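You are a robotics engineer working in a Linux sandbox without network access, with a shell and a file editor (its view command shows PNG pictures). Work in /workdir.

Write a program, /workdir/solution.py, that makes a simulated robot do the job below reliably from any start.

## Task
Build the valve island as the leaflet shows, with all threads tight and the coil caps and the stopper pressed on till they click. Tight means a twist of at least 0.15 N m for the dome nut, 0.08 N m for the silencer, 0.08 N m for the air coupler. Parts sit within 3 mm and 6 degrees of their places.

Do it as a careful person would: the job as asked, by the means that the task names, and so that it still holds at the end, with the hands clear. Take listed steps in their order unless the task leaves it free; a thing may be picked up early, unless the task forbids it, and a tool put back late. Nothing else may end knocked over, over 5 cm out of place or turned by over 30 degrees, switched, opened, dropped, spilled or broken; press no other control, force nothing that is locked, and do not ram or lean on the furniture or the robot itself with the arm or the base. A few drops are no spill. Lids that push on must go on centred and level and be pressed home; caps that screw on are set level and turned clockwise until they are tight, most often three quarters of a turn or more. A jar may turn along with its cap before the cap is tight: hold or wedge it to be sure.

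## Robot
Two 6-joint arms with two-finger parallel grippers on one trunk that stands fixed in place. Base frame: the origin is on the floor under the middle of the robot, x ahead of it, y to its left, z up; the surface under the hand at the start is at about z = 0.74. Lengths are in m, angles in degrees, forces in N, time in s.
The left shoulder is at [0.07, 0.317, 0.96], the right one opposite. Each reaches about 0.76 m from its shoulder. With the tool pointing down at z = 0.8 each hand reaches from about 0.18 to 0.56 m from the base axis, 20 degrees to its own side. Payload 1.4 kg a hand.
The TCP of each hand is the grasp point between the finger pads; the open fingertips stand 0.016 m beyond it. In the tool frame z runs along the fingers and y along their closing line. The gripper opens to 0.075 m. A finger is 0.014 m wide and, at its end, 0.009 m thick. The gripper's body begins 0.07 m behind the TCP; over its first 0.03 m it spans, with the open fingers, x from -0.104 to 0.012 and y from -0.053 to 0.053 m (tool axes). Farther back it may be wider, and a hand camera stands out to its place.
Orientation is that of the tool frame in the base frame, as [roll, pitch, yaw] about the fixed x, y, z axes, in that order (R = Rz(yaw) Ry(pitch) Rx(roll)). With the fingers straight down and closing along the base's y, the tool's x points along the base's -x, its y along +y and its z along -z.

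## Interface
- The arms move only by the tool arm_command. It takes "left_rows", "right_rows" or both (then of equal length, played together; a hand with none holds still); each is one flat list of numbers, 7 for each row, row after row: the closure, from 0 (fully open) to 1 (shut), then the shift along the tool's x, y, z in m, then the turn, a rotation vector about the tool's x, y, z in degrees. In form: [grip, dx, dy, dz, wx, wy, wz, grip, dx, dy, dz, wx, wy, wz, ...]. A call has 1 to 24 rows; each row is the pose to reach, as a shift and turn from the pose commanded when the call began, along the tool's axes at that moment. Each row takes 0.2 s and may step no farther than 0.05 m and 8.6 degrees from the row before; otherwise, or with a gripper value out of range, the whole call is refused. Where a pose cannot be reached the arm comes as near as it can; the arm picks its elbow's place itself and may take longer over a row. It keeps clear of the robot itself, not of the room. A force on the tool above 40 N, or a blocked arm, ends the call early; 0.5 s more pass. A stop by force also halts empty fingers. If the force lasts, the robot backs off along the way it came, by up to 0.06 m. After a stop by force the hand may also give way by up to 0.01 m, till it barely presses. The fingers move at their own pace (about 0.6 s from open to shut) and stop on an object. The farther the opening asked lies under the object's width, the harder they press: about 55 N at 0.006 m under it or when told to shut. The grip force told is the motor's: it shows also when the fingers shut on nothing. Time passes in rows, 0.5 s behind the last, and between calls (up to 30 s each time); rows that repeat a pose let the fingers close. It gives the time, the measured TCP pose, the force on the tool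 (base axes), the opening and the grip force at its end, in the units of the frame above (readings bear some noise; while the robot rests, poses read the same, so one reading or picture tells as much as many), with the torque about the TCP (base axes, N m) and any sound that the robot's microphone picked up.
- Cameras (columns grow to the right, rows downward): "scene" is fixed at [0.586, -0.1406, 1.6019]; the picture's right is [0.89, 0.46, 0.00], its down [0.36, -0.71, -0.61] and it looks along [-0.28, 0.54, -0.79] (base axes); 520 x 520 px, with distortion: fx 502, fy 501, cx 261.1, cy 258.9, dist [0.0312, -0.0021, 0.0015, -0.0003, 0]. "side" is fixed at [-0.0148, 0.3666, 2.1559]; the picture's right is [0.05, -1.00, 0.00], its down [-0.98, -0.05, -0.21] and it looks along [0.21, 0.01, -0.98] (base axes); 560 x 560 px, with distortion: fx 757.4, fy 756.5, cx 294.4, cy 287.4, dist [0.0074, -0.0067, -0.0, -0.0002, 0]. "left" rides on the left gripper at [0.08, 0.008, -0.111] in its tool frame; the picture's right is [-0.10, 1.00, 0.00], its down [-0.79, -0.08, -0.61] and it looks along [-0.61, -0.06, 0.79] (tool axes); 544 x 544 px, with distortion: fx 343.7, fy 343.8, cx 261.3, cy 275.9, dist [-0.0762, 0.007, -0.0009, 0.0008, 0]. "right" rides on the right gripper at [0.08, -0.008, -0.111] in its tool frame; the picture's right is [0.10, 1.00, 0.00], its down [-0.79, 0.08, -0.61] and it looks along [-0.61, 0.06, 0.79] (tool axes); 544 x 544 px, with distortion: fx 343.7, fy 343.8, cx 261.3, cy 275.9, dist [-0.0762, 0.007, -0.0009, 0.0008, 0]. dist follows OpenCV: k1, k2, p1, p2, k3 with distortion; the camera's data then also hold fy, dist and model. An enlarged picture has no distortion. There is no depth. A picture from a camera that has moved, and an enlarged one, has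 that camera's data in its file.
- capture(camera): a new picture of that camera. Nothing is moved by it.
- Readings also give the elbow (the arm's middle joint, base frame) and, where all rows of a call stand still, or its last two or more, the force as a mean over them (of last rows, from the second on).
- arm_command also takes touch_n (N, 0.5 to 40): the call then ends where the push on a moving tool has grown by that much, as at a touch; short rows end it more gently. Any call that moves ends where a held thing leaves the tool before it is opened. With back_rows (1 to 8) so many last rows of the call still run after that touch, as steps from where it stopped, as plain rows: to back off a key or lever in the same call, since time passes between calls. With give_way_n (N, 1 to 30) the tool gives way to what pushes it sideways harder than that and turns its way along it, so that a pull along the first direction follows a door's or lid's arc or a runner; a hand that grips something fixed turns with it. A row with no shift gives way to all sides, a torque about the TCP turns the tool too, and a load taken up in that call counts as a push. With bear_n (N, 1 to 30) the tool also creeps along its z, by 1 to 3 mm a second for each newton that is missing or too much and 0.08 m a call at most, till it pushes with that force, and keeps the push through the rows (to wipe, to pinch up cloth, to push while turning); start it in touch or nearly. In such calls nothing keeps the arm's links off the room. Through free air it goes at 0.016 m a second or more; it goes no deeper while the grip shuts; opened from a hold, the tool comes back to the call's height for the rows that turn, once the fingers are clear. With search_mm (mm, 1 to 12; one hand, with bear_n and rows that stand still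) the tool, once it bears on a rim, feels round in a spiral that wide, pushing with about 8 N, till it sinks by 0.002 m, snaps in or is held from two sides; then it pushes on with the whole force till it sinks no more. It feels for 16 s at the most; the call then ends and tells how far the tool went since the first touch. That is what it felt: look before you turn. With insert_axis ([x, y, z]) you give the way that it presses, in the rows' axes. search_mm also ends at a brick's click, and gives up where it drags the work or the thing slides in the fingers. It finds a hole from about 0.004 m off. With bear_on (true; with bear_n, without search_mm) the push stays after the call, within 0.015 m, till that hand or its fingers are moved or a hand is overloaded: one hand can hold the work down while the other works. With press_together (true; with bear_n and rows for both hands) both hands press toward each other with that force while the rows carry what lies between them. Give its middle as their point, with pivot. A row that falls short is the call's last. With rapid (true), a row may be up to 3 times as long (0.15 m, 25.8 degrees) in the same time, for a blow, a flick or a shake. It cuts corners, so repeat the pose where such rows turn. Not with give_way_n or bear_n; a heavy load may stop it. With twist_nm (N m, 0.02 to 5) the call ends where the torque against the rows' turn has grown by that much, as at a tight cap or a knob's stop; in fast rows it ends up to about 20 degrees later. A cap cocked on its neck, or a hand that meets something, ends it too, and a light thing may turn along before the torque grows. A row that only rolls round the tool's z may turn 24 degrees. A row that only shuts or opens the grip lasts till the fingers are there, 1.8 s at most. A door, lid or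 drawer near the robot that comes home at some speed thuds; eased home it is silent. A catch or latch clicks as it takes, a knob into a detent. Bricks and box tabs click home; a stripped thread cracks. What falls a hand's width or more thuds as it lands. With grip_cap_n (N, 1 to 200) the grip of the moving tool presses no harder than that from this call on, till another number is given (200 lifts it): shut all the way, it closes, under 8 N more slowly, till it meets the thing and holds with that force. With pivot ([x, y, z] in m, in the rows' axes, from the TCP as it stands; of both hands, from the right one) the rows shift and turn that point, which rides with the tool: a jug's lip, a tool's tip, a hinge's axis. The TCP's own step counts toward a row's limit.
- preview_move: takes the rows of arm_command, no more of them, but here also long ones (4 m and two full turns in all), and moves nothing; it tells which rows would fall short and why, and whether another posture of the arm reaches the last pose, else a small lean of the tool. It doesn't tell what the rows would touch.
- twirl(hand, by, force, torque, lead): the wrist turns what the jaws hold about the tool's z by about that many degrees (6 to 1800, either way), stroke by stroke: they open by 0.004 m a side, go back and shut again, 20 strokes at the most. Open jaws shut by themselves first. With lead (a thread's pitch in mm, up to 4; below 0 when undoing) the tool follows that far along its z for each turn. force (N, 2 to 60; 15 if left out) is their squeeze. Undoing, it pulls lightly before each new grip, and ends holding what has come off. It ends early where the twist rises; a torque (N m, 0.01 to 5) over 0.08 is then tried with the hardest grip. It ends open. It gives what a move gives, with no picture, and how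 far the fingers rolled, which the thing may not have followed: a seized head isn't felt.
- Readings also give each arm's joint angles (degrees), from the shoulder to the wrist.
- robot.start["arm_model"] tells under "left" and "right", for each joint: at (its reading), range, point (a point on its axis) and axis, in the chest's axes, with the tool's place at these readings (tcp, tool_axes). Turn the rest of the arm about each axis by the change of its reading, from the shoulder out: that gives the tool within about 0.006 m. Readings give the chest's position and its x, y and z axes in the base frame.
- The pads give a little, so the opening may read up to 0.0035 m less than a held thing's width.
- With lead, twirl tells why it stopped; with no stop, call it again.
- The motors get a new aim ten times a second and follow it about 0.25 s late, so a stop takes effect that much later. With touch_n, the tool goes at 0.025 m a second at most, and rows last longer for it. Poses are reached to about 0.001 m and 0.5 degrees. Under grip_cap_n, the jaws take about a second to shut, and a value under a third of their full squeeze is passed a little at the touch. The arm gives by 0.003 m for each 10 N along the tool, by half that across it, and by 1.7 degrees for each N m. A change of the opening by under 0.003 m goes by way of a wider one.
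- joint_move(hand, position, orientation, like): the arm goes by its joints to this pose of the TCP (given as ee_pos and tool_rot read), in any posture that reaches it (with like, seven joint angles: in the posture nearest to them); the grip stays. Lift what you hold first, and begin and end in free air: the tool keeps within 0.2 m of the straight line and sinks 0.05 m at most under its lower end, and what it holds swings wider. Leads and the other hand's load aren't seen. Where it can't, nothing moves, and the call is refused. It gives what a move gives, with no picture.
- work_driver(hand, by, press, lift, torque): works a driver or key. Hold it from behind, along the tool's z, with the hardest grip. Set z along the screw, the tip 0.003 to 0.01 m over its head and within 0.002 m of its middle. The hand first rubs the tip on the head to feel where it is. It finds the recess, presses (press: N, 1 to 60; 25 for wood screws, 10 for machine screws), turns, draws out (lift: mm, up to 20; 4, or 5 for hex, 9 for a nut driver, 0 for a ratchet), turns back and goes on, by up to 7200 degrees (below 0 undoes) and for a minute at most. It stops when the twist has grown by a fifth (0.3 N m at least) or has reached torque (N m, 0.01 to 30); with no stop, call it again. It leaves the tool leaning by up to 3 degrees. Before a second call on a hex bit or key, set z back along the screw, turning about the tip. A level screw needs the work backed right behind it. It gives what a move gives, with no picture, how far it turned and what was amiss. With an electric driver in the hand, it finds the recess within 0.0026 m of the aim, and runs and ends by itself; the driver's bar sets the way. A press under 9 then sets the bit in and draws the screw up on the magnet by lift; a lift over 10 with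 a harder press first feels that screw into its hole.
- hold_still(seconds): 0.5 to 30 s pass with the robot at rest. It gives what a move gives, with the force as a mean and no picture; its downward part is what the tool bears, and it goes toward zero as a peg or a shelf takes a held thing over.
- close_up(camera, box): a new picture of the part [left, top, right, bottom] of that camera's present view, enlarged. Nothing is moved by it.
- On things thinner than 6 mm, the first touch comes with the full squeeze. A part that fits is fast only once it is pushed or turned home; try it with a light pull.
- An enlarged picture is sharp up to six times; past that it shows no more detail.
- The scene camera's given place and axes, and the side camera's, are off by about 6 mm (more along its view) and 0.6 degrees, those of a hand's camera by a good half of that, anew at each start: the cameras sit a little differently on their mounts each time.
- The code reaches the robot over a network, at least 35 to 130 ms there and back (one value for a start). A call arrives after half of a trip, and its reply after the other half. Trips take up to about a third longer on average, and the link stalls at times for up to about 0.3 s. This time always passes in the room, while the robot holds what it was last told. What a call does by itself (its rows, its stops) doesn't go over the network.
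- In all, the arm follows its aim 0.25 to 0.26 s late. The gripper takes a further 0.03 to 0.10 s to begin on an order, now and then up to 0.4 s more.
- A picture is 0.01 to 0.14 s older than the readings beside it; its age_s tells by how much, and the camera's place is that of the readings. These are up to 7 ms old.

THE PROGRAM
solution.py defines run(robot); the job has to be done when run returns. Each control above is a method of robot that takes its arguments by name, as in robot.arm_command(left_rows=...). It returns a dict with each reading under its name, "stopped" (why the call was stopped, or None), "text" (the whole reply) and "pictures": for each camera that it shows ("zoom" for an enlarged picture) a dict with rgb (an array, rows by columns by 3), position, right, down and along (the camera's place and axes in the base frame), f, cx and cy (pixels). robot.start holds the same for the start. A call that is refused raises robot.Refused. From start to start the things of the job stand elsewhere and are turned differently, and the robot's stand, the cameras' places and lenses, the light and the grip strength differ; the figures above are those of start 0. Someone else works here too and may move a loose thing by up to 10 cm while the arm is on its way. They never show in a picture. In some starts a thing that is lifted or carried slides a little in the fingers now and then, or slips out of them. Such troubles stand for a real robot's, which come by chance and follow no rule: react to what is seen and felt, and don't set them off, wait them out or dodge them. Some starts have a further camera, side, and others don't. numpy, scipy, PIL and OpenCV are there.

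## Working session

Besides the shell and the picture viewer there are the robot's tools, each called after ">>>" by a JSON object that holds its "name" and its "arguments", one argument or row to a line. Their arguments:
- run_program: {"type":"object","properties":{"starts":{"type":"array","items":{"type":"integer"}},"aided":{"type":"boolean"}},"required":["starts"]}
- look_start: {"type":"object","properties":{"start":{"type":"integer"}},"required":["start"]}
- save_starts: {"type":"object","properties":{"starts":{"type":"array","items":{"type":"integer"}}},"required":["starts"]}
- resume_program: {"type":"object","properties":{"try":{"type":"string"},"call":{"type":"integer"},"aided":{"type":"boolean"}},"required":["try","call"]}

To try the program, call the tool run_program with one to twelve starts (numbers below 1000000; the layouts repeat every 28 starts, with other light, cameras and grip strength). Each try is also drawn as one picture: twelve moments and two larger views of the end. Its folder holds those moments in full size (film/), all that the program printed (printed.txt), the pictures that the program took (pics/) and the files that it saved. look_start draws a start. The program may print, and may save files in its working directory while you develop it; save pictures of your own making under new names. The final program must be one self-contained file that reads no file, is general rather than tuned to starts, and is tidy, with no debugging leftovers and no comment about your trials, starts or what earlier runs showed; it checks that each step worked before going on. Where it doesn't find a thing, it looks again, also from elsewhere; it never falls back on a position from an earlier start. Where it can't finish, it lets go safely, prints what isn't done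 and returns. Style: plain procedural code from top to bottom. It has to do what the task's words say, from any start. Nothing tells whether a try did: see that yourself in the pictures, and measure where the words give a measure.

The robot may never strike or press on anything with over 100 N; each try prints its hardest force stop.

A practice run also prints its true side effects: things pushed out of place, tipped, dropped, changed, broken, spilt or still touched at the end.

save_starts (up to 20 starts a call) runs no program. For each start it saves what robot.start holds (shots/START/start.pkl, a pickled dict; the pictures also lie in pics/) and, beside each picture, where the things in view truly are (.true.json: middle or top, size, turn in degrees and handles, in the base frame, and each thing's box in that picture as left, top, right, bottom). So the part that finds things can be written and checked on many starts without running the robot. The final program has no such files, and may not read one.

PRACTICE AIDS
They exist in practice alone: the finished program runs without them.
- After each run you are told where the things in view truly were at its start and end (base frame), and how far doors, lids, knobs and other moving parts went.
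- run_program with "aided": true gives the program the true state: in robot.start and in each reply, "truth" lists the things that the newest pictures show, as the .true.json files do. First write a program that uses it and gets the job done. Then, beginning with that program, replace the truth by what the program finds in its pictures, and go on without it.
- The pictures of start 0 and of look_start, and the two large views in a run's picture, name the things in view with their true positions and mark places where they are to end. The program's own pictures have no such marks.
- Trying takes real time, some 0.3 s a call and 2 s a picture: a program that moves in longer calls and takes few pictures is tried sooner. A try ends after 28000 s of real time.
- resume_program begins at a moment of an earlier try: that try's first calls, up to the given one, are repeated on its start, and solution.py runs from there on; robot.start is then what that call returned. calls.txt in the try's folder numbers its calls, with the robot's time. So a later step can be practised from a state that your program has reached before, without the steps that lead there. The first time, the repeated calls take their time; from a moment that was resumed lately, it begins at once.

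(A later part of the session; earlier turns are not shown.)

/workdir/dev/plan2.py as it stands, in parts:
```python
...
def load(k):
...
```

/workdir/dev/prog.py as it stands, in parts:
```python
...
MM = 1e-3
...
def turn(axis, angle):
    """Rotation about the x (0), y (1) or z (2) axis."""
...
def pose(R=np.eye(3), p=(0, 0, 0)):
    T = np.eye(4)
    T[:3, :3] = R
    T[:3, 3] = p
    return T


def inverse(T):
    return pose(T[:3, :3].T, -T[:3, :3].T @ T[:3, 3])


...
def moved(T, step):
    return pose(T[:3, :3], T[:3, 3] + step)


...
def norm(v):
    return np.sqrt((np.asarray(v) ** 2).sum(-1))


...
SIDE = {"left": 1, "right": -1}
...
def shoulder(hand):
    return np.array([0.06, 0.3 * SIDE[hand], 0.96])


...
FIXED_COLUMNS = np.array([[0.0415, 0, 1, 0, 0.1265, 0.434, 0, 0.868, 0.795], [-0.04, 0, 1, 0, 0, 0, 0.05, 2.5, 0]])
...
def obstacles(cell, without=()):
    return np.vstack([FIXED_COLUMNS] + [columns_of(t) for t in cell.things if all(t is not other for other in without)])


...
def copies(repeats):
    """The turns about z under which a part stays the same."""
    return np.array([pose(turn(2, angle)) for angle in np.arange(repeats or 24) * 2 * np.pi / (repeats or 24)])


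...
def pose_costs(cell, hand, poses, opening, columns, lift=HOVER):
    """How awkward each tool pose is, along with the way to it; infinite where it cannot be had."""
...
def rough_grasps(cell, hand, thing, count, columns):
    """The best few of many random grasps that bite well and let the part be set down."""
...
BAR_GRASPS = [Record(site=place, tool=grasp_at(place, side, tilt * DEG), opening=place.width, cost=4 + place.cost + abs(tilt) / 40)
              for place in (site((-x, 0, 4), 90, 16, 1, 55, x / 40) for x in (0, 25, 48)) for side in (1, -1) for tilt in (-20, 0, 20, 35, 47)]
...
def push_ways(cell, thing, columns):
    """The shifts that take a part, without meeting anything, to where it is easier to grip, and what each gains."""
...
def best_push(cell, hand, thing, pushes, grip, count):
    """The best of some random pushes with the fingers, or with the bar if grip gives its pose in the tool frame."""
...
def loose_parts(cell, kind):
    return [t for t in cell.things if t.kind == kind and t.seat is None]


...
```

```bash
cd /workdir; cat src/h_looking.py src/f_motion.py
```

```text
# ---------------------------------------------------------------- taking pictures

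SCENE_ZOOM = 3


def hide_robot(cell, view, own=None):
    """Masks the platform and the arms in a view, and the gripper of the hand that took it."""
    for tile in PLATFORM_TILES:
        if apply(inverse(view.pose), tile.corners)[:, 2].min() > 0.01:
            paint(view.hidden, view, tile, np.eye(4), 1)
    for hand, arm in cell.arms.items():
        if hand == own:
            mask = paint(np.zeros_like(view.hidden), view, model(gripper(arm.width)), tool_pose(cell, hand), 1)
            view.hidden |= cv2.dilate(mask, np.ones((3, 3), np.uint8), iterations=int(view.f[0] / 170))
            continue
        centres, radii = arm_balls(hand, arm.q)
        seen = apply(inverse(view.pose), centres)
        for point, pixel, radius in zip(seen, project(view, seen), radii):
            if point[2] > 0.3 * norm(point):
                cv2.circle(view.hidden, tuple(int(n) for n in pixel), int(radius * view.f[0] / point[2]), 1, -1)


def allow_for_exposure(view, things):
    """Scales a view's table colour to the brightness of the table and the plate in it."""
    small = cut_out(view, np.zeros(2), np.array(view.hidden.shape, float), 0.2)
    known, shade = paint_things(small, things), shades(small.rgb, view.table)
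    plate = known == STUFFS["alu"]
    grey = (small.hidden == 0) & (abs(shade[..., 1:]) < 0.7).all(-1) & ((known == 0) | plate) & (shade[..., 0] > -0.7)
    if grey.sum() > 500:
        view.table = view.table * np.exp(np.percentile((shade[..., 0] - 0.25 * plate)[grey], 65))


def bench_colour(cell, view):
    """The table's colour in a view, from the places round the manifold, or None."""
    places = table_places(cell.bench, (-0.4, 0.4), (-0.09, 0.25), 0.01)
    return table_colour(view, places[gap_to(obstacles(cell, cell.things[1:]), places) > 0.02])


def shoot(cell, hand, middle=None, radius=0.0):
    """A picture from a hand's camera: its whole view, or an enlarged one of a ball."""
    lens = cell.lenses[hand]
    if middle is None:
        view = view_of(cell.robot.capture(camera=hand)["pictures"][hand])
    else:
        size = len(lens.rgb)
        seen = apply(inverse(camera_pose(cell, hand)), middle)
        half = np.clip(radius * lens.f[0] * norm(seen) / max(seen[2], 0.02) ** 2, size / 12, size / 2)
        centre = np.clip(project(lens, seen), half, size - half)
        view = view_of(cell.robot.close_up(camera=hand, box=[*map(float, centre - half), *map(float, centre + half)])["pictures"]["zoom"])
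    view.pose, view.hand = camera_pose(cell, hand), hand
    hide_robot(cell, view, hand)
    colour = bench_colour(cell, view) if middle is None else None
    lens.tables += [] if colour is None else [colour]
    colours = np.array(lens.tables or cell.lenses["scene"].tables)
    view.table = np.median(colours / colours.mean(1)[:, None], 0) * np.median(colours.mean(1))
    if colour is not None:
        view.table *= np.clip(colour.mean() / view.table.mean(), 0.7, 1.4)
    else:
        allow_for_exposure(view, cell.things)
    return view


def piece_together(lens, tiles):
    """Joins enlarged pictures; each has its own exposure, and is matched to the others where they overlap."""
    size = (SCENE_ZOOM * len(lens.rgb),) * 2
    f, c = lens.f[[0, 0]] * SCENE_ZOOM, lens.c * SCENE_ZOOM
    rgb, filled = np.zeros((*size, 3), np.float16), np.zeros(size, bool)
    gain = 1.0
    for tile in sorted(tiles, key=lambda tile: norm(tile.c - len(tile.rgb) / 2)):
        warp = np.c_[np.diag(f / tile.f), c - f / tile.f * tile.c]
        colours = cv2.warpAffine(tile.rgb, warp, size)
        inside = cv2.warpAffine(np.pad(np.ones(np.array(tile.hidden.shape) - 4, np.uint8), 2), warp, size, flags=cv2.INTER_NEAREST) > 0
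        shared = inside & filled & (colours[..., 1] > 40) & (colours[..., 1] < 225)
        if shared.sum() > 200:
            gain = np.median(rgb[shared, 1].astype(np.float32) / colours[shared, 1])
        rgb[inside & ~filled] = colours[inside & ~filled] * gain
        filled |= inside
    return Record(pose=lens.pose, rgb=np.minimum(rgb + 0.5, 255).astype(np.uint8), hidden=(~filled).astype(np.uint8),
                  f=f, c=c, dist=np.zeros(5), hand=None)


def scene_view(cell, places):
    """One large picture from the scene camera, pieced together from enlarged ones that show the places."""
    lens = cell.lenses["scene"]
    size = len(lens.rgb)
    side = size / SCENE_ZOOM + 5
    pixels = pixels_of(lens, places)
    pixels = pixels[in_sight(lens, pixels)]
    steps = lambda span: np.linspace(span.min(), max(span.max() - side, span.min()), int(np.ptp(span) / (side - 5)) + 1)
    tiles = []
    for top in steps(pixels[:, 1]):
        span = pixels[(pixels[:, 1] >= top) & (pixels[:, 1] <= top + side), 0]
        for left in steps(span) if len(span) else ():
            corner = np.minimum([left, top], size - side)
            reply = cell.robot.close_up(camera="scene", box=[*map(float, corner), *map(float, corner + side)])
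            tiles.append(view_of(reply["pictures"]["zoom"]))
    view = piece_together(lens, tiles)
    hide_robot(cell, view)
    view.table = bench_colour(cell, view)
    lens.tables.append(view.table)
    return view


def table_places(T, xs, ys, step=0.02):
    """A grid of points on the table, in the frame T."""
    grid = np.stack(np.meshgrid(np.arange(xs[0], xs[1] + MM, step), np.arange(ys[0], ys[1] + MM, step), [0]), -1)
    return apply(T, grid.reshape(-1, 3))


# ---------------------------------------------------------------- measuring

def likely_poses(shape, T, doubt):
    """Poses strewn along those main axes of a pose's doubt that are too wide for one fit to edges."""
    size = np.repeat([1, min(shape.radius, 0.05)], 3)
    spreads, axes = np.linalg.eigh(doubt * np.outer(size, size))
    return [T @ shift(k * np.sqrt(spread) * axis / size) for spread, axis in zip(spreads, axes.T)
            if spread > (1.5 * MM) ** 2 for k in (-1.6, -0.8, 0.8, 1.6)]


def colour_guess(view, shape, T, others, shifts, turns):
    """The pose near T whose colours fit best; shifts and turns (about the base axes) tell how far off T may be."""
    reach = 3 * shifts + 1.5 * turns.max() * min(shape.radius, 0.05)
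    patch = evidence_near(view, shape, apply(T, shape.middle), reach, others)
    step = max(3 * MM / shape.radius, 2 * DEG)
    n = int(2.5 * turns[2] / step) if shape.symmetry != ROUND else 0
    starts = [spun(T, k * step, apply(T, shape.middle)) for k in range(-n, n + 1)]
    return match(patch, shape, starts, reach, [min(shifts, 0.01), *np.minimum(turns, [0.15, 0.15, step])], 40)[1]


def measure(cell, view, shape, place, others=(), least=0.4, count=None):
    """Finds a model in a hand's picture near the pose place(x), and corrects the filter by it.

    Gives the edge fit, or None where its quality is under least. With count, only so many solids are sought.
    """
    def seen(x):
        return inverse(camera_pose(cell, view.hand, x)) @ place(x)

    def fit_from(start, error):
        scale = 6 / (error * per_metre)
        start = to_camera @ start
        if scale < 0.8 and not count:
            small = cut_out(view, np.zeros(2), np.array(view.hidden.shape, float), scale)
            start = getattr(fit_edges(small, start, shape.solids, bodies, prior, expected, 6), "pose", start)
        return fit_edges(view, start, shape.solids, bodies, prior, expected, np.clip(error * per_metre, 2, 7), count)

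    view.pose = camera_pose(cell, view.hand)
    to_camera = inverse(view.pose)
    T, expected, doubt = place(cell.x), seen(cell.x), doubt_of(cell, seen)
    prior, per_metre = np.linalg.inv(doubt), view.f[0] / max(norm(apply(expected, shape.middle)), 0.14)
    bodies = [(to_camera @ t.pose, MODELS[t.kind].solids) for t in others if in_front(view, t)]
    shifts = np.sqrt(np.diag(doubt)[:3].max())
    turns = np.sqrt(np.diag(T[:3, :3] @ doubt[3:, 3:] @ T[:3, :3].T))
    error = shifts + 0.5 * turns.max() * min(shape.radius, 0.05)
    fits = [fit_from(T, min(error, 2 * MM + 0.01 * shape.radius))]
    if count and error > 1.5 * MM:
        fits += [fit_from(moved(T, view.pose[:3, :2] @ step * 1.3 * shifts), error) for step in itertools.product(range(-2, 3), repeat=2)]
    elif error > 2.5 * MM:
        fits.append(fit_from(colour_guess(view, shape, T, others, shifts, turns), 0.6 * MM + 0.015 * shape.radius))
        if max(fit.quality if fit else 0 for fit in fits) < least + 0.2:
            fits += [fit_from(start, 1.5 * MM) for start in likely_poses(shape, T, doubt)]
    fit = max(filter(None, fits), key=lambda fit: fit.quality, default=None)
    if fit is None or fit.quality < least or learn_fit(cell, seen, fit, 45) > 45:
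        return None
    view.pose = camera_pose(cell, view.hand)
    refresh(cell)
    return fit


def in_front(view, thing):
    """Whether a thing may show in a view."""
    seen, radius = apply(inverse(view.pose), middle_of(thing)), MODELS[thing.kind].radius
    border = 1.5 * radius * view.f[0] / max(seen[2], 0.01)
    pixel = project(view, seen)
    return thing.kind != "leaflet" and seen[2] > -radius and (pixel > -border).all() and (pixel < len(view.rgb) + border).all()


def refresh(cell):
    """Puts the manifold, and all that is mounted on it, where the filter has it."""
    for thing in cell.things:
        if thing.seat is not None:
            thing.pose = manifold_pose(cell) @ thing.seat


def remodel(cell):
    """Joins the manifold and the parts that sit square on it into one model."""
    cell.work = model([placed(solid, t.seat) for t in cell.things if t.seat is not None and t.kind not in THREADED
                       for solid in MODELS[t.kind].solids], sign=["blue"])
    refresh(cell)


def measure_manifold(cell, view):
    """Finds the manifold, with all that sits square on it, in a hand's picture."""
    others = [t for t in cell.things if t.seat is None or t.kind in THREADED]
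    return measure(cell, view, cell.work, lambda x: manifold_pose(cell, x), others, 0.5)


def find_work(cell, view):
    """Measures the manifold, allowing for ever larger shifts if it isn't where it was."""
    for doubt in (0, 3 * MM, 12 * MM):
        loosen_manifold(cell, doubt)
        if measure_manifold(cell, view):
            return
    raise RuntimeError("the manifold is not where it was")


def measure_fingers(cell, hand):
    """Shows the filter where the fingertips stand in the hand's picture."""
    width = cell.arms[hand].width
    view = shoot(cell, hand, apply(tool_pose(cell, hand), np.array([0, 0, 8 * MM])), width / 2 + 0.018)
    view.hidden[:] = 0
    return measure(cell, view, model(gripper(width)), lambda x: tool_pose(cell, hand, x), count=2)


# ---------------------------------------------------------------- moving the soft arms
#
# A joint rests off its command by a bias and by its friction. A second filter learns both for each arm,
# with the shifts that the controller adds to its aim, and each row is commanded that much beyond its goal.

LAG_USUAL = np.r_[np.zeros(15), np.array([0.33, 0.6, 0.45, 0.62, 0.62, 0.52]) * DEG, np.array([0.06, 0.05, 0.1]) * DEG]
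LAG_DOUBT = np.r_[np.full(3, 5 * MM), np.full(3, 0.5 * DEG), np.array([0.1, 0.3, 0.3, 0.3, 0.3, 0.3, 0.06, 0.1, 0.5]) * DEG,
                  np.array([0.12, 0.35, 0.25, 0.2, 0.2, 0.2, 0.03, 0.04, 0.1]) * DEG]
LAG_LIMIT = np.r_[np.full(6, np.inf), np.full(6, 1.3 * DEG), 2.5 * LAG_DOUBT[12:]]
AIM_LOST = np.diag(np.r_[np.full(3, 10 * MM), np.full(3, 1.5 * DEG)]) ** 2
AIM_SCATTER = np.diag(np.r_[0.5 * MM, 0.5 * MM, 0.75 * MM, np.full(3, 0.15 * DEG)]) ** 2
PRESLIDING = 0.13 * DEG
WRIST_DELAY = np.array([0, 0, 0, 1, 1, 1]) * 0.4
SETTLING_TIME = 1.15
NO_PUSH = np.zeros(6)
FREE_AIR_FORCE = 11


def lag_terms(q, lean):
    """The lag of each joint behind its command is this matrix times the arm's lag parameters."""
    load = np.diag(weight_torque(q))[:, 1:4]
    return np.hstack([np.zeros((6, 6)), np.eye(6), load, -np.diag(lean), -abs(load) * np.reshape(lean, (6, 1))])


def new_arm(hand, start):
    q = joints_read(start, hand)
    return Record(q=q, aim=forward(hand, q), lean=np.zeros(6), run_in=np.zeros(6),
                  opening=FULL_OPENING, width=start[hand + "_gripper_width"], easy_elbow=40 * DEG,
                  lag=LAG_USUAL.copy(), lag_doubt=np.diag(LAG_DOUBT) ** 2, mount=camera_mount(hand),
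                  force=np.zeros(3), moment=np.zeros(3), calibrated=False, load=np.zeros((0, 3)))


def aim_gap(arm, hand, lean):
    """How far the aim that would explain the joints' rest lies from the supposed one, along and about the base axes."""
    implied = forward(hand, arm.q - lag_terms(arm.q, lean) @ arm.lag)
    return np.r_[(implied - arm.aim)[:3, 3], unshift(implied @ inverse(arm.aim))[3:]]


def learn_lag(arm, hand, free):
    """Compares where the joints came to rest with their command, and judges from that which way they lean."""
    J, gap = jacobian(hand, arm.q), aim_gap(arm, hand, arm.lean)
    to_joints = np.linalg.pinv(J, 0.01)
    friction = -lag_terms(arm.q, np.ones(6))[:, 15:] @ arm.lag[15:]
    A = np.hstack([np.eye(6), J @ lag_terms(arm.q, arm.lean)[:, 6:]])
    noise = AIM_SCATTER + J @ np.diag(0.05 * DEG + friction * np.exp(-arm.run_in / (0.35 * DEG))) ** 2 @ J.T
    if free and gap @ np.linalg.solve(A @ arm.lag_doubt @ A.T + noise, gap) > 20:
        free = (abs(to_joints @ aim_gap(arm, hand, np.zeros(6))) > friction + 0.5 * DEG).any()
        arm.lag_doubt[:3, :3] += AIM_LOST[:3, :3] * (1 if free else 0.04)
        arm.lag_doubt[:6, :6] += np.diag(gap ** 2) * free
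    if free:
        gain = arm.lag_doubt @ A.T @ np.linalg.inv(A @ arm.lag_doubt @ A.T + noise)
        arm.lag = np.clip(arm.lag + gain @ gap, LAG_USUAL - LAG_LIMIT, LAG_USUAL + LAG_LIMIT)
        arm.lag_doubt = arm.lag_doubt - gain @ A @ arm.lag_doubt
        arm.aim = pose(shift(arm.lag[:6])[:3, :3] @ arm.aim[:3, :3], arm.aim[:3, 3] + arm.lag[:3])
        arm.lag[:6] = 0
    felt = np.clip(-to_joints @ aim_gap(arm, hand, np.zeros(6)) / np.maximum(friction, 0.1 * DEG), -1, 1)
    arm.run_in = arm.run_in * free
    arm.lean = np.where(arm.run_in > 0.6 * DEG, arm.lean, felt)


def take_readings(cell, reply):
    cell.clock = reply["clock"] - time.process_time()
    cell.sounds += reply["text"].partition("heard:")[2].partition("\n")[0]
    for hand, arm in cell.arms.items():
        q = joints_read(reply, hand)
        age_calibration(cell, hand, norm(q - arm.q))
        arm.q, arm.width = q, reply[hand + "_gripper_width"]
        arm.force = np.array(reply.get(hand + "_mean force", reply[hand + "_ft_force"]))
        arm.moment = np.array(reply[hand + "_moment"])


def lose_aim(cell, hand):
    """After a stop, or a move that the robot made by itself, its aim is only known to be near the tool."""
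    arm = cell.arms[hand]
    arm.lean, arm.run_in = np.zeros(6), np.zeros(6)
    arm.aim = forward(hand, arm.q - lag_terms(arm.q, arm.lean) @ arm.lag)
    arm.lag_doubt[:6, :6] += AIM_LOST


def trouble(arm, text):
    """The mishap for a move that went wrong; an arm that was stretched out at the time will shun that more."""
    if arm.q[2] < STRETCHED:
        arm.easy_elbow = min(arm.easy_elbow + 5 * DEG, 55 * DEG)
    return RuntimeError(text)


def row(q, opening=None, push=NO_PUSH):
    """One row of a move: joint readings to reach, the fingers' opening, and a force and torque to exert."""
    return Record(q=q, opening=opening, push=push)


def drive(cell, hand, rows, free=True, **options):
    """Plays rows; free tells that they end touching nothing. Gives whether twist_nm ended them; other stops are mishaps."""
    arm = cell.arms[hand]
    q, lean, run_in, last, opening = arm.q, arm.lean, arm.run_in, arm.aim, arm.opening
    steps = []
    for r in rows:
        step = r.q - q
        run_in = np.where(step * lean >= 0, run_in, 0) + abs(step)
        q, lean = r.q, np.clip(lean + step / PRESLIDING, -1, 1)
        command = q - lag_terms(q, lean) @ arm.lag + WRIST_DELAY * step * (r is not rows[-1])
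        if r.push.any():
            command = command + jacobian(hand, q).T @ r.push / STIFFNESS
        goal = forward(hand, np.clip(bent(command, max(command[2], LOWEST[2])), LOWEST, HIGHEST))
        opening = opening if r.opening is None else r.opening
        gap = unshift(inverse(last) @ goal)
        n = int(max(norm(gap[:3]) / 0.049, norm(gap[3:]) / (8.5 * DEG))) + 1
        steps += [(last @ shift(gap * (k + 1) / n), opening) for k in range(n)]
        last = goal
    travel = norm(q - arm.q)
    for some in np.array_split(range(len(steps)), (len(steps) + 23) // 24):
        numbers, back, began = [], inverse(arm.aim), cell.clock
        for goal, opening in steps[some[0]:some[-1] + 1]:
            x = unshift(back @ goal)
            numbers += [np.clip(1 - opening / FULL_OPENING, 0, 1), *x[:3], *(x[3:] / DEG)]
        reply = cell.robot.arm_command(**{hand + "_rows": [float(x) for x in numbers]}, **options)
        take_readings(cell, reply)
        way = (goal - arm.aim)[:3, 3]
        carry = np.eye(len(arm.lag))
        carry[:3, 3:6] = np.cross(way, np.eye(3))
        arm.lag_doubt = carry @ arm.lag_doubt @ carry.T
        arm.aim, arm.opening = goal, opening
        if reply["stopped"] or "out of reach" in reply["text"]:
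            lose_aim(cell, hand)
            if "twist_nm" in options and reply["stopped"] and "left the tool" not in reply["stopped"]:
                return True
            raise trouble(arm, reply["stopped"] or "a pose was out of reach")
        cell.extra = cell.clock - began - 0.2 * len(numbers) / 7
        if cell.extra > SETTLING_TIME:
            arm.lag_doubt[:3, :3] += np.eye(3) * min(MM + 0.03 * norm(way), 0.01) ** 2
    arm.lean, arm.run_in = lean, run_in
    arm.lag_doubt += np.diag(np.r_[np.full(3, 0.2 * MM), np.zeros(3), np.full(6, 0.08 * DEG * np.sqrt(travel + 0.02)), np.zeros(12)]) ** 2
    learn_lag(arm, hand, free and arm.force[2] < 3 and norm(arm.force) < FREE_AIR_FORCE)
    return False


def straight(cell, hand, start, end, steps):
    """Joint readings along a straight line between two true tool poses; steps are fractions of the way."""
    turning = unshift(inverse(start) @ end)[3:]
    poses = np.array([pose(start[:3, :3] @ shift([0, 0, 0, *turning * k])[:3, :3], start[:3, 3] + (end - start)[:3, 3] * k)
                      for k in [0.0, *steps]])
    lean = np.clip(np.diff(joints_for(cell, hand, poses), axis=0) / PRESLIDING, -1, 1)
    return list(joints_for(cell, hand, poses[1:], lean))


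def paced(length, first, top, last):
    """Fractions of a way for rows whose steps grow from first up to top and shrink again to last."""
    marks, step = [0.0], first / 2
    while marks[-1] < length:
        step = min(2 * step, top, max(last, (length - marks[-1]) / 2.2))
        marks.append(marks[-1] + step)
    return np.array(marks[1:] or [1.0]) / (marks[-1] or 1.0)


def swing(hand, start, end):
    """Joint readings on the direct way between two postures, one for each row."""
    poses = [forward(hand, start + (end - start) * k / 6) for k in range(7)]
    gaps = np.array([unshift(inverse(a) @ b) for a, b in zip(poses, poses[1:])])
    n = int(6 * max(norm(gaps[:, :3]).max() / 0.045, norm(gaps[:, 3:]).max() / (7.8 * DEG))) + 1
    if min(start[2], end[2]) < STRETCHED:
        n = max(n, int(abs(end[2] - start[2]) / (5 * DEG)) + 1)
    return [start + (end - start) * (k + 1) / n for k in range(n)]
```

```bash
cd /workdir; cat src/g_finding.py; cat dev/plan2.py | head -50; cat dev/top.py
```

```text
# ---------------------------------------------------------------- finding things

WANTED = {"gasket": 3, "valve": 3, "bar": 1, "nut": 2, "coil": 3, "cap": 3, "silencer": 2, "coupler": 1, "stopper": 1}
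SUPPORTS = ("long rest", "wide rest", "holder")
SEARCH_ORDER = (("long rest", "wide rest", "holder", "driver"),
                ("gasket", "valve", "coil", "cap", "silencer", "coupler", "stopper"), ("gasket", "cap", "nut", "bar"))


def table_colour(view, places):
    """The commonest of the brighter colours at some places on the table."""
    pixels = pixels_of(view, places)
    pixels = pixels[in_sight(view, pixels)].astype(int)
    if len(pixels) < 150:
        return None
    colours = cv2.blur(view.rgb, (3, 3))[pixels[:, 1], pixels[:, 0]].astype(float) + 1
    logs = np.log(colours)
    features = np.c_[logs.mean(1) / 0.2, np.diff(logs) / 0.02]
    near = norm(features[:, None] - features[::7]) < 1
    bright = logs[::7].mean(1) > np.percentile(logs.mean(1), 90) - 0.6
    return np.median(colours[near[:, (near.sum(0) * bright).argmax()]], 0)


def resting(shape, up, yaw=0.0):
    """A model's pose with one of its own directions up, its lowest point at height 0."""
    R = turn(2, yaw) @ Rotation.align_vectors([UP], [up / norm(up)])[0].as_matrix()
    return pose(R, [0, 0, -(shape.corners @ R[2]).min()])


def resting_poses(kind):
    """Groups of poses, one group for each way that a thing may stand or lie."""
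    shape = MODELS[kind]
    step = np.clip(9 * MM / shape.radius, 5 * DEG, 20 * DEG)
    groups = []
    for up in [UP, *shape.lying][kind == "driver":]:
        repeats = shape.symmetry if abs(up[2]) == 1 or kind == "bar" else 1
        yaws = np.arange(0, 2 * np.pi / repeats - 1e-6, step) if repeats else [0]
        groups.append([spun(resting(shape, up), yaw, np.zeros(3)) for yaw in yaws])
    return groups


RESTING = {kind: resting_poses(kind) for kind in MODELS}


def middle_of(thing):
    return apply(thing.pose, MODELS[thing.kind].middle)


def support_levels(view, pixel, things):
    """The heights at which something seen at a pixel may stand."""
    columns = [c for t in things if t.kind in SUPPORTS or t.seat is not None for c in columns_of(t) if c[4:6].min() > 7.5 * MM]
    return [TABLE] + sorted({round(c[7], 4) for c in columns if gap_to(c[None], on_level(view, pixel, c[7] + 5 * MM))[0] < 6 * MM})


def snap_to_edges(view, thing, things, doubt):
    """Refines a thing's pose on the edges in a view, and gives their quality; doubt is along and about the base axes."""
    shape, to_camera = MODELS[thing.kind], inverse(view.pose)
    middle = middle_of(thing)
    centre, per_metre = pixels_of(view, middle), view.f[0] / norm(middle - view.pose[:3, 3])
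    half = 1.6 * (shape.radius + 5 * MM) * per_metre + 10
    scale = min(np.clip(45 / shape.radius, 1.4 / MM, 3 / MM) / per_metre, 2.0)
    patch = cut_out(view, np.maximum(centre - half, 0), np.minimum(centre + half, len(view.rgb)), scale)
    near = [(to_camera @ t.pose, MODELS[t.kind].solids) for t in things
            if t.kind != "leaflet" and norm(middle_of(t) - middle) < shape.radius + MODELS[t.kind].radius + 0.04]
    T = to_camera @ thing.pose
    prior = np.linalg.inv(spread_about(thing.pose, middle, doubt))
    fit = fit_edges(patch, T, shape.solids, near, prior, T, np.clip(1.2 * MM * per_metre * scale, 2, 4))
    if fit is None:
        return 0.0
    thing.pose = view.pose @ fit.pose
    return fit.quality


def explain_blob(view, kind, stuff, pixel, things):
    """The best pose of one kind of thing for a blob of one of its stuffs, with its rating, or None."""
    shape = MODELS[kind]
    marks = [s for s in shape.solids if s.stuff == stuff]
    anchor = np.average([s.middle for s in marks], 0, [s.radius ** 2 for s in marks])
    reach = 7 * MM + 0.35 * max(s.radius for s in marks)
    middle = on_level(view, pixel, TABLE + anchor[2])[0]
    patch = evidence_near(view, shape, middle, reach, things, norm(anchor - shape.middle) + 6 * MM)
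    found = []
    for level in [TABLE] if kind in SUPPORTS else support_levels(view, pixel, things):
        for k, group in enumerate(RESTING[kind]):
            at = on_level(view, pixel, level + apply(group[0], anchor)[2])[0]
            score, T = match(patch, shape, [moved(T, at - apply(T, anchor)) for T in group], reach, [0, 0, 0, 0], 0)
            found.append(Record(score=score, pose=T, odds=(0.93 if k else 1) * (1 if level == TABLE else 0.98)))
    found.sort(key=lambda guess: -guess.score * guess.odds)
    results = []
    for guess in [g for g in found[:2] if g.score > 0.75 * found[0].score > 0 or kind == "coupler"]:
        T = match(patch, shape, [guess.pose], 2 * MM, [0, 0, 0, 6 * MM / shape.radius], 14)[1]
        rating = judge(patch, shape, T)
        if rating.fit < 0.4 or rating.spill > 0.5:
            continue
        trials = [(T, [2 * MM, 2 * MM, 0.3 * MM, 0.005, 0.005, 3 * MM / shape.radius], guess.odds)]
        if kind in WANTED and crowded(Record(kind=kind, pose=T), things):
            leaning = match(patch, shape, [T], 2 * MM, [6 * MM, *[min(8 * MM / shape.radius, 0.2)] * 3], 60)[1]
            trials.append((leaning, np.r_[2 * MM, 2 * MM, 3 * MM, [min(5 * MM / shape.radius, 0.15)] * 3], 0.85 * guess.odds))
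        for T, doubt, odds in trials:
            thing = Record(kind=kind, pose=T, seat=None, fast=False, presses=0)
            thing.edges = snap_to_edges(view, thing, things, doubt)
            thing.rating = judge(patch, shape, thing.pose)
            results += [] if mere_shade(thing, things) else [(merit(thing) * odds, thing)]
    return max(results, key=lambda result: result[0])[1] if results else None


def convincing(rating, edges=0.5):
    """Whether the colours and the edges together bear a thing out."""
    return rating.seen > 0.3 and rating.spill < 0.3 and edges > 0.28 and rating.fit + 0.7 * (edges - 0.5) > 0.62 + 0.15 * (1 - rating.seen)


def merit(thing):
    return np.sqrt(max(thing.rating.worth, 400)) * thing.rating.fit * thing.edges ** 3


def mere_shade(thing, things):
    """Whether what was taken for the bar is the shaded side of the holder or the manifold."""
    sides = [columns_of(t) for t in things if t.kind in ("holder", "manifold")]
    line = apply(thing.pose, np.linspace([-70, 0, 4], [70, 0, 4], 9) * MM) + 4 * MM * UP
    return thing.kind == "bar" and bool(sides) and (gap_to(np.vstack(sides), line) < 6 * MM).mean() > 0.7


def rate(view, thing, others, reach=0.0):
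    """Judges a thing in a view, after sliding it by up to reach onto its colours."""
    shape = MODELS[thing.kind]
    patch = evidence_near(view, shape, middle_of(thing), reach + 2 * MM, others)
    T = match(patch, shape, [thing.pose], reach, [0, 0, 0, 0], 0)[1] if reach else thing.pose
    return judge(patch, shape, T), T


def blobs(view, codes, stuff, things, bench):
    """Middles of the blobs of one stuff that lie on the table and that no known thing explains."""
    least = 400 if stuff in ("wood", "slate", "rubber") else 150 if stuff == "black" else 14
    known = paint_things(view, things)
    fits = FITS[STUFFS[stuff], codes]
    kernel = np.ones((3, 3), np.uint8)
    explained = cv2.dilate(((known > 0) & (FITS[known, codes] > 0.2 * fits)).astype(np.uint8), kernel)
    explained |= cv2.dilate((known == STUFFS[stuff]).astype(np.uint8), kernel, iterations=2)
    explained |= paint_things(view, [t for t in things if t.kind == "leaflet"])
    mask = cv2.morphologyEx(((fits > 0.45) & (explained == 0) & (view.hidden == 0)).astype(np.uint8), cv2.MORPH_OPEN, kernel)
    _, _, boxes, middles = cv2.connectedComponentsWithStats(mask)
    for area, pixel in zip(boxes[1:, 4], middles[1:]):
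        place = on_level(view, pixel, TABLE + 0.01)[0]
        per_metre = view.f[0] / norm(place - view.pose[:3, 3])
        x, y, _ = apply(inverse(bench), place)
        if least < area / (per_metre * MM) ** 2 < 16000 and abs(x) < 0.62 and -0.2 < y < 0.42:
            yield pixel


def discover(view, things, bench):
    """New things that a view shows, besides the known ones; a blob that two like parts share takes two rounds."""
    codes = colour_codes(cv2.blur(view.rgb, (3, 3)), view.table)
    new = []
    for kinds in SEARCH_ORDER:
        guesses = []
        for stuff in sorted({MODELS[kind].sign[0] for kind in kinds}):
            for pixel in blobs(view, codes, stuff, things + new, bench):
                guesses += [explain_blob(view, kind, stuff, pixel, things + new) for kind in kinds if stuff in MODELS[kind].sign]
        for guess in sorted((g for g in guesses if g and convincing(g.rating, g.edges)), key=lambda g: -merit(g)):
            guess.rating = rate(view, guess, things + new)[0]
            if convincing(guess.rating, guess.edges) and guess.rating.seen > (0.55 if view.hand else 0.3):
                new.append(guess)
    return new


def plate_places(view, middle, reach):
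    """Poses, best first, at which a plate of the manifold's size stands out from the table within reach of a place."""
    cell_size = 5 * MM
    marks = np.arange(-reach - 0.16, reach + 0.16, cell_size)
    places = np.stack(np.meshgrid(middle[0] + marks, middle[1] + marks, [TABLE + PLATE * MM]), -1)[:, :, 0]
    pixels = pixels_of(view, places)
    codes = colour_codes(sample(cv2.blur(view.rgb, (5, 5)), pixels), view.table)
    votes = np.tanh(LOG_FITS[STUFFS["alu"], codes] - LOG_FITS[STUFFS["table"], codes] + 0.5) * (FITS[STUFFS["alu"], codes] > 0.05)
    votes = (np.maximum(votes, -0.3) * in_sight(view, pixels)).astype(np.float32)
    near = (norm((places - middle)[..., :2]) < reach).astype(np.uint8)
    x, y = np.meshgrid(*[np.arange(-34, 35) * cell_size] * 2)
    peaks = []
    for yaw in np.arange(0, 180, 3) * DEG:
        outside = np.maximum(abs(x * np.cos(yaw) + y * np.sin(yaw)) - 0.135, abs(y * np.cos(yaw) - x * np.sin(yaw)) - 0.042)
        kernel = np.where(outside < 0, 1, -1.0 * ((outside > 0.008) & (outside < 0.035))).astype(np.float32)
        _, height, _, (i, j) = cv2.minMaxLoc(cv2.filter2D(votes, -1, kernel, borderType=cv2.BORDER_CONSTANT), near)
        peaks.append((height, pose(turn(2, yaw), [*places[j, i, :2], TABLE])))
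    poses = [T for _, T in sorted(peaks, key=lambda peak: -peak[0])]
    return [T for k, T in enumerate(poses) if all(norm((T - other)[:3, 3]) > 0.03 for other in poses[:k])]


def find_manifold(view, shape, middle, reach, error):
    """The manifold within reach of a place, or None; the camera may be off by the angle error."""
    to_camera = inverse(view.pose)
    prior = np.diag(np.array([0.02, 0.02, 0.3 * error, error, error, 0.1]) ** -2.0)
    best = Record(quality=0.0)
    for place in plate_places(view, middle, reach)[:4]:
        patch = evidence_near(view, shape, place[:3, 3], 0.025, ())
        for T in (place, spun(place, np.pi)):
            T = to_camera @ match(patch, shape, [T], 0.02, [0.2 * error, 0.7 * error, 0.7 * error, 2 * DEG], 30)[1]
            for blur in (7, 4):
                fit = fit_edges(view, T, shape.solids, [], prior, T, blur)
                if fit is not None and fit.support > 100:
                    T, best = fit.pose, max(best, fit, key=lambda fit: fit.quality)
        if best.quality > 0.7:
            break
    return Record(kind="manifold", pose=view.pose @ best.pose, seat=np.eye(4)) if best.quality > 0.5 else None


def bench_of(work):
    """The manifold's frame, turned so that y points away from the robot."""
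    return work if work[0, 1] > 0 else spun(work, np.pi)


def find_leaflet(view, things):
    """The leaflet stands beyond the work and faces it; it is told from the wall by the table before its foot."""
    work = things[0].pose
    away = work[:3, 1] * np.sign(work[0, 1])
    heading = np.arctan2(away[1], away[0]) - np.pi / 2
    along = np.linspace(-0.2, 0.2, 41)[:, None] * [1, 0, 0]
    paper = np.vstack([along + [0, 0.15 * k, 0.26 * k] for k in (0.02, 0.05, 0.3, 0.6, 0.95)])
    table = np.vstack([along + [0, y, 0] for y in (-0.008, -0.02)]
                      + [[[x, y, 0] for x in (-0.22, -0.24, 0.22, 0.24) for y in np.linspace(-0.01, 0.02, 6)]])
    poses = np.array([pose(turn(2, heading), work[:3, 3]) @ pose(turn(2, angle * DEG), [x, y, 0]) for angle in range(-24, 25, 3)
                      for x in np.arange(-0.16, 0.161, 0.01) for y in np.arange(0.24, 0.42, 0.008)])
    codes = colour_codes(cv2.blur(view.rgb, (5, 5)), view.table)
    votes = np.tanh(LOG_FITS[STUFFS["white"], codes] - LOG_FITS[STUFFS["table"], codes]) * (view.hidden == 0)
    scores = 0
    for points, sign in ((paper, 1), (table, -2)):
        pixels = pixels_of(view, points @ poses[:, :3, :3].transpose(0, 2, 1) + poses[:, None, :3, 3])
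        scores = scores + sign * (sample(votes.astype(np.float32), pixels) * in_sight(view, pixels)).sum(1)
    return Record(kind="leaflet", pose=poses[scores.argmax()], seat=None)


# ---------------------------------------------------------------- things as obstacles

def columns_of(thing):
    """Upright columns that hold a thing: x, y, cosine and sine of the turn, half sizes, rounding, top, bottom."""
    solids, T = MODELS[thing.kind].solids, thing.pose
    if thing.kind == "leaflet":
        solids = [block(-211, 211, 150 * k / 8, 220, 0, 260 * (k + 1) / 8, "white") for k in range(8)]
    columns = []
    for solid in solids:
        corners = apply(T, solid.corners)
        if solid.round is not None and abs(T[2, 2]) > 0.99:
            columns.append([*corners.mean(0)[:2], 1, 0, 0, 0, solid.round[2:].max(), corners[:, 2].max(), 0])
            continue
        (x, y), (w, h), angle = cv2.minAreaRect((corners[:, :2] / MM).astype(np.float32))
        columns.append([x * MM, y * MM, np.cos(angle * DEG), np.sin(angle * DEG), w * MM / 2, h * MM / 2, 0, corners[:, 2].max(), 0])
    return np.array(columns)


def gap_to(columns, points):
    """How far each point is from the nearest column."""
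    dx, dy = points[..., :1] - columns[:, 0], points[..., 1:2] - columns[:, 1]
    a = abs(dx * columns[:, 2] + dy * columns[:, 3]) - columns[:, 4]
    b = abs(dy * columns[:, 2] - dx * columns[:, 3]) - columns[:, 5]
    aside = np.hypot(np.maximum(a, 0), np.maximum(b, 0)) + np.minimum(np.maximum(a, b), 0) - columns[:, 6]
    beyond = np.maximum(points[..., 2:] - columns[:, 7], columns[:, 8] - points[..., 2:])
    return np.maximum(aside, beyond).min(-1, initial=1.0)


def crowded(thing, things):
    """Whether a thing lies so near another that it may rest on it."""
    others = [columns_of(t) for t in things if t is not thing and t.kind != "leaflet"]
    corners = apply(thing.pose, MODELS[thing.kind].corners)
    points = np.vstack([corners + (corners[::-1] - corners) * k for k in np.linspace(0, 0.5, 8)]) * [1, 1, 0]
    return bool(others) and gap_to(np.vstack(others), points).min() < 2 * MM
from util import *
def load(k):
    cell=pickle.load(open(f'/workdir/dev/inv/{k}.pkl','rb'))
    for a in cell.arms.values():a.easy_elbow=40*DEG
    fix=truth(k)[0].pose@inverse(cell.things[0].pose)
    for t in cell.things:t.pose=fix@t.pose
    set_manifold(cell,cell.things[0].pose,MM);cell.bench=fix@cell.bench
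    for t in truth(k)[1:]:
        if shortfall(cell,t.kind)>0 and all(norm((middle_of(t)-middle_of(u))[:2])>.025 for u in cell.things if u.kind==t.kind):cell.things.append(t)
    cell.ground=ConvexHull(np.vstack([apply(t.pose,MODELS[t.kind].corners)[:,:2] for t in cell.things if t.kind!='leaflet'])).equations
    return cell
def desc(p):
    g=p.grasp;T=p.start@g.tool;return '%s%s%s%.0f'%(p.thing.kind,'' if p.seat is not None else '>',p.hand[0].upper(),p.cost)+('' if p.seat is not None else '(t%.0f a%.0f)'%(np.arccos(-T[2,2])/DEG,norm(unshift(inverse(g.tool)@g.squared)[3:])/DEG))
def one(k):
    cell=load(k);s='';t0=time.time();M=cell.things[0].pose;n=0
    for st in STEPS:
        for seat in st:
            c=loose_parts(cell,seat.kind)
            if not c:
                cell.things.append(Record(kind=seat.kind,pose=M@seat.pose,seat=seat.pose));s+=' ?'+seat.kind;continue
            for i in range(4):
                p=plan_move(cell,c,seat)
                if p is None:t=c[0];s+=' %s--(%.2f,%.2f)'%(seat.kind,*t.pose[:2,3]);break
                t=p.thing
                if p.cost>(9 if p.seat is not None else 17):s+=' '+desc(p)
                if p.seat is not None:break
                cols=obstacles(cell,[t]);spots=free_spots(cell,cols);r=plan_release(cell,p.hand,t,p.grasp.squared,p.grasp.site.width,spots,onward_costs(cell,seat,spots,cols),cols)
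                t.pose=r.rest;n+=1;s+='L' if r.rest[2,2]<.9 else ''
            t.seat=seat.pose;t.pose=M@seat.pose
    return '%d %d relays %.0fs'%(k,n,time.time()-t0)+s
if __name__=='__main__':
    from multiprocessing import Pool
    for r in Pool(2).imap(one,[int(a) for a in sys.argv[1:]] or range(28)):print(r,flush=True)
from plan2 import *
COL=dict(manifold=(170,170,170),gasket=(0,160,0),valve=(255,120,0),bar=(0,0,0),nut=(0,160,200),coil=(90,0,90),cap=(0,120,255),silencer=(60,90,160),coupler=(120,120,0),stopper=(0,0,255),driver=(80,200,120),holder=(130,110,100),leaflet=(235,235,235))
S=430
def px(p):p=np.atleast_2d(p);return np.c_[(0.7-p[:,1])*S,(0.86-p[:,0])*S]
def outline(im,pts,col,th=-1):
    h=cv2.convexHull((px(pts)*16).astype(np.int32))
    cv2.fillConvexPoly(im,h,col,cv2.LINE_AA,4) if th<0 else cv2.polylines(im,[h],True,col,th,cv2.LINE_AA,4)
def top(cell,title=''):
    im=np.full((int(.8*S),int(1.3*S),3),255,np.uint8)
    outline(im,np.array([[x,y] for x in(0,.168) for y in(-.434,.434)]),(225,225,255))
    for h in SIDE:
        for r in(.55,.68):cv2.circle(im,tuple(px(shoulder(h))[0].astype(int)),int(r*S),(210,230,210),1,cv2.LINE_AA)
    for t in sorted(cell.things,key=lambda t:t.kind in WANTED):
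        for s in MODELS[t.kind].solids:outline(im,apply(t.pose,s.corners),COL.get(t.kind,(150,200,230)))
    cv2.putText(im,title,(4,18),0,.6,(0,0,0),2);return im
def tile(ims,n,name):
    ims=ims+[ims[0]*0]*(-len(ims)%n);cv2.imwrite(name,np.vstack([np.hstack([np.pad(i,((1,1),(1,1),(0,0))) for i in ims[k:k+n]]) for k in range(0,len(ims),n)]))
if __name__=='__main__':tile([top(load(int(k)),k) for k in sys.argv[1:]],3,'/workdir/dev/top.png')
```

```bash
cd /workdir; cat > dev/t2.py <<'E'
from top import *
import prog
def job(a):
    k,kind,p=a;cell=load(k)
    if kind not in('gasket',):cell.things=[t for t in cell.things if t.kind not in('gasket','valve')]
    t=min(loose_parts(cell,kind),key=lambda t:norm(t.pose[:2,3]-p));s='%d %s %s\n'%(k,kind,np.round(t.pose[:3,3],3))
    cols=obstacles(cell,[t]);ways,g=push_ways(cell,t,cols)
    s+='ways %d best %s\n'%(len(ways),[(tuple(np.round(ways[i][:2]/MM).astype(int)),round(g[i],1)) for i in np.argsort(-g)[:60:6]])
    bar=loose_parts(cell,'bar')[0]
    for hand in SIDE:
        s+=hand+' picks '+str([round(pose_costs(cell,hand,bar.pose@copies(2)@gr.tool,26*MM,obstacles(cell,[bar])).min(),1) for gr in BAR_GRASPS])+'\n'
        P=Record(ways=ways,gains=g)
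        s+=hand+' push '+str([round(best_push(cell,hand,t,P,inverse(gr.tool),3000).cost,1) for gr in BAR_GRASPS])+'\n'
        s+=hand+' fingers %.1f\n'%best_push(cell,hand,t,P,None,20000).cost
    # grasp cost over distance
    for h in SIDE:
      for d in (0,.02,.04,.06,.08,.1):
        u=(shoulder(h)-t.pose[:3,3])*[1,1,0];t2=Record(kind=t.kind,pose=moved(t.pose,u/norm(u)*d),seat=None)
        G=rough_grasps(cell,h,t2,12000,FIXED_COLUMNS)
        s+=' %s r%.3f:%.1f'%(h[0],norm(u)-d,min([x.cost for x in G],default=99))
    return s
from multiprocessing import Pool
for r in Pool(2).map(job,[(14,'nut',(.73,0)),(26,'stopper',(.73,0))]):print(r.replace('np.float64','').replace('np.int64',''))
E
time OMP_NUM_THREADS=1 python dev/t2.py
```

```text
14 nut [ 0.73 -0.    0.74]
ways 116 best [(((-64), (77)), (14.0)), (((-35), (61)), (10.5)), (((-50), (87)), (9.6)), (((-30), (-52)), (9.1)), (((-38), (-103)), (8.7)), (((-39), (-46)), (8.0)), (((-20), (35)), (7.4)), (((-38), (32)), (7.1)), (((-14), (38)), (6.8)), (((0), (-110)), (6.4))]
left picks [(inf), (inf), (inf), (0.6), (0.3), (inf), (inf), (inf), (0.6), (0.3), (inf), (inf), (inf), (0.2), (0.3), (inf), (inf), (inf), (7.3), (0.2), (inf), (inf), (3.0), (0.1), (0.6), (inf), (inf), (inf), (inf), (0.7)]
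left push [(inf), (inf), (inf), (inf), (10.8), (inf), (inf), (inf), (inf), (inf), (inf), (inf), (inf), (inf), (inf), (inf), (inf), (inf), (inf), (inf), (inf), (inf), (inf), (inf), (0.1), (inf), (inf), (inf), (inf), (inf)]
left fingers inf
right picks [(inf), (inf), (inf), (inf), (inf), (inf), (inf), (inf), (inf), (inf), (inf), (inf), (inf), (inf), (inf), (inf), (inf), (inf), (inf), (inf), (inf), (inf), (inf), (inf), (inf), (inf), (inf), (inf), (inf), (inf)]
right push [(inf), (inf), (inf), (inf), (inf), (inf), (inf), (inf), (inf), (inf), (inf), (inf), (inf), (inf), (10.2), (inf), (inf), (inf), (inf), (inf), (inf), (inf), (inf), (inf), (6.3), (inf), (inf), (inf), (inf), (inf)]
right fingers inf
 l r0.734:99.0 l r0.714:12.2 l r0.694:5.5 l r0.674:3.9 l r0.654:3.9 l r0.634:3.4 r r0.732:99.0 r r0.712:10.4 r r0.692:6.3 r r0.672:5.1 r r0.652:4.2 r r0.632:4.1
26 stopper [0.73 0.   0.74]
ways 156 best [(((-71), (-84)), (14.3)), (((-51), (-61)), (12.8)), (((-54), (-45)), (11.8)), (((-52), (30)), (10.7)), (((-78), (-45)), (10.6)), (((-38), (32)), (10.0)), (((-43), (25)), (9.7)), (((-32), (38)), (9.4)), (((-34), (-94)), (9.1)), (((-43), (-25)), (8.7))]
left picks [(inf), (inf), (0.2), (0.1), (inf), (inf), (inf), (0.2), (0.1), (inf), (inf), (3.9), (0.1), (0.1), (inf), (inf), (inf), (0.4), (0.1), (inf), (inf), (0.9), (0.1), (inf), (inf), (inf), (inf), (1.1), (0.1), (inf)]
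left push [(inf), (inf), (inf), (inf), (inf), (inf), (inf), (inf), (inf), (inf), (inf), (inf), (inf), (inf), (inf), (inf), (inf), (inf), (inf), (inf), (inf), (inf), (inf), (inf), (3.1), (inf), (inf), (inf), (inf), (inf)]
left fingers inf
right picks [(1.8), (0.1), (0.1), (0.1), (inf), (1.8), (0.1), (0.1), (0.1), (inf), (1.7), (0.1), (0.1), (0.2), (inf), (1.0), (0.2), (0.1), (0.1), (inf), (0.8), (0.1), (0.2), (inf), (inf), (2.6), (0.2), (0.1), (0.1), (inf)]
right push [(inf), (inf), (inf), (inf), (inf), (inf), (inf), (inf), (inf), (inf), (inf), (inf), (inf), (inf), (inf), (inf), (inf), (inf), (inf), (inf), (inf), (inf), (inf), (inf), (-1.6), (inf), (inf), (inf), (inf), (inf)]
right fingers inf
 l r0.732:99.0 l r0.712:6.8 l r0.692:3.3 l r0.672:2.6 l r0.652:2.3 l r0.632:2.1 r r0.735:99.0 r r0.715:7.7 r r0.695:3.8 r r0.675:2.6 r r0.655:2.4 r r0.635:2.2
real	0m3.859s
user	0m5.945s
sys	0m0.177s
```

```bash
cd /workdir; grep -n "bar\b\|\"bar\"\|STUDS =\|\"nut\"\|\"stopper\"" src/b_shapes.py; grep -n "STIFFNESS =" -A1 src/*.py; cat > dev/t2.py <<'E'
from top import *
def job(a):
    kind,yaw=a;cell=load(2);s='%s %d\n      '%a
    ys=np.arange(0,.62,.04);s+=' '.join('%4.2f'%y for y in ys)+'\n'
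    for x in np.arange(.15,.26,.015):
        s+='%.3f '%x
        for y in ys:
            t2=Record(kind=kind,pose=pose(turn(2,yaw*DEG),[x,y,TABLE]),seat=None)
            c=min([g.cost for h in SIDE for g in rough_grasps(cell,h,t2,5000,FIXED_COLUMNS)],default=99)
            s+='%4.0f '%c if c<99 else '   . '
        s+='\n'
    return s
from multiprocessing import Pool
for r in Pool(2).map(job,[('nut',0),('gasket',0)]):print(r)
E
time OMP_NUM_THREADS=1 python dev/t2.py
```

```text
70:STUDS = ((-80, -12), (80, -12))
75:THREADED = ("nut", "silencer", "coupler")
96:    "bar": model(
99:    "nut": model(
117:    "stopper": model(
src/a_geometry.py:96:STIFFNESS = np.array([80.0, 80, 80, 10, 10, 10])
src/a_geometry.py-97-FINGERS_DOWN = np.diag([-1.0, 1, -1])
nut 0
      0.00 0.04 0.08 0.12 0.16 0.20 0.24 0.28 0.32 0.36 0.40 0.44 0.48 0.52 0.56 0.60
0.150    8    8    8    7   10    .    8    7    .    8    9    4    2    2    2    2 
0.165    4    5    4    4    5    5    6    5    5    5    5    3    2    2    2    2 
0.180    4    4    3    4    4    4    4    3    4    4    3    2    2    2    2    2 
0.195    3    3    3    3    3    3    3    4    3    3    3    2    2    2    2    2 
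0.210    3    3    3    3    3    3    3    3    3    3    3    2    2    2    2    2 
0.225    3    3    3    3    3    3    3    2    3    2    2    2    2    2    2    2 
0.240    3    3    3    3    3    2    3    3    2    2    2    2    2    2    2    2 
0.255    2    3    3    3    2    2    2    2    2    2    2    2    2    2    2    2 

gasket 0
      0.00 0.04 0.08 0.12 0.16 0.20 0.24 0.28 0.32 0.36 0.40 0.44 0.48 0.52 0.56 0.60
0.150    4    4    4    4    4    4    4    4    3    3    3    1    1    1    1    1 
0.165    2    2    2    2    2    2    2    2    2    2    2    1    1    1    1    1 
0.180    2    2    2    2    2    2    1    1    1    1    1    1    1    1    1    1 
0.195    2    1    1    2    2    2    1    1    1    1    1    1    1    1    1    1 
0.210    2    1    1    2    2    2    1    1    1    1    1    1    1    1    1    1 
0.225    2    2    1    2    2    2    1    1    1    1    1    1    1    1    1    1 
0.240    2    1    1    2    2    2    1    1    1    1    1    1    1    1    1    1 
0.255    1    1    1    1    1    1    1    1    1    1    1    1    1    1    1    1 

real	1m29.649s
user	2m40.381s
sys	0m0.084s
```

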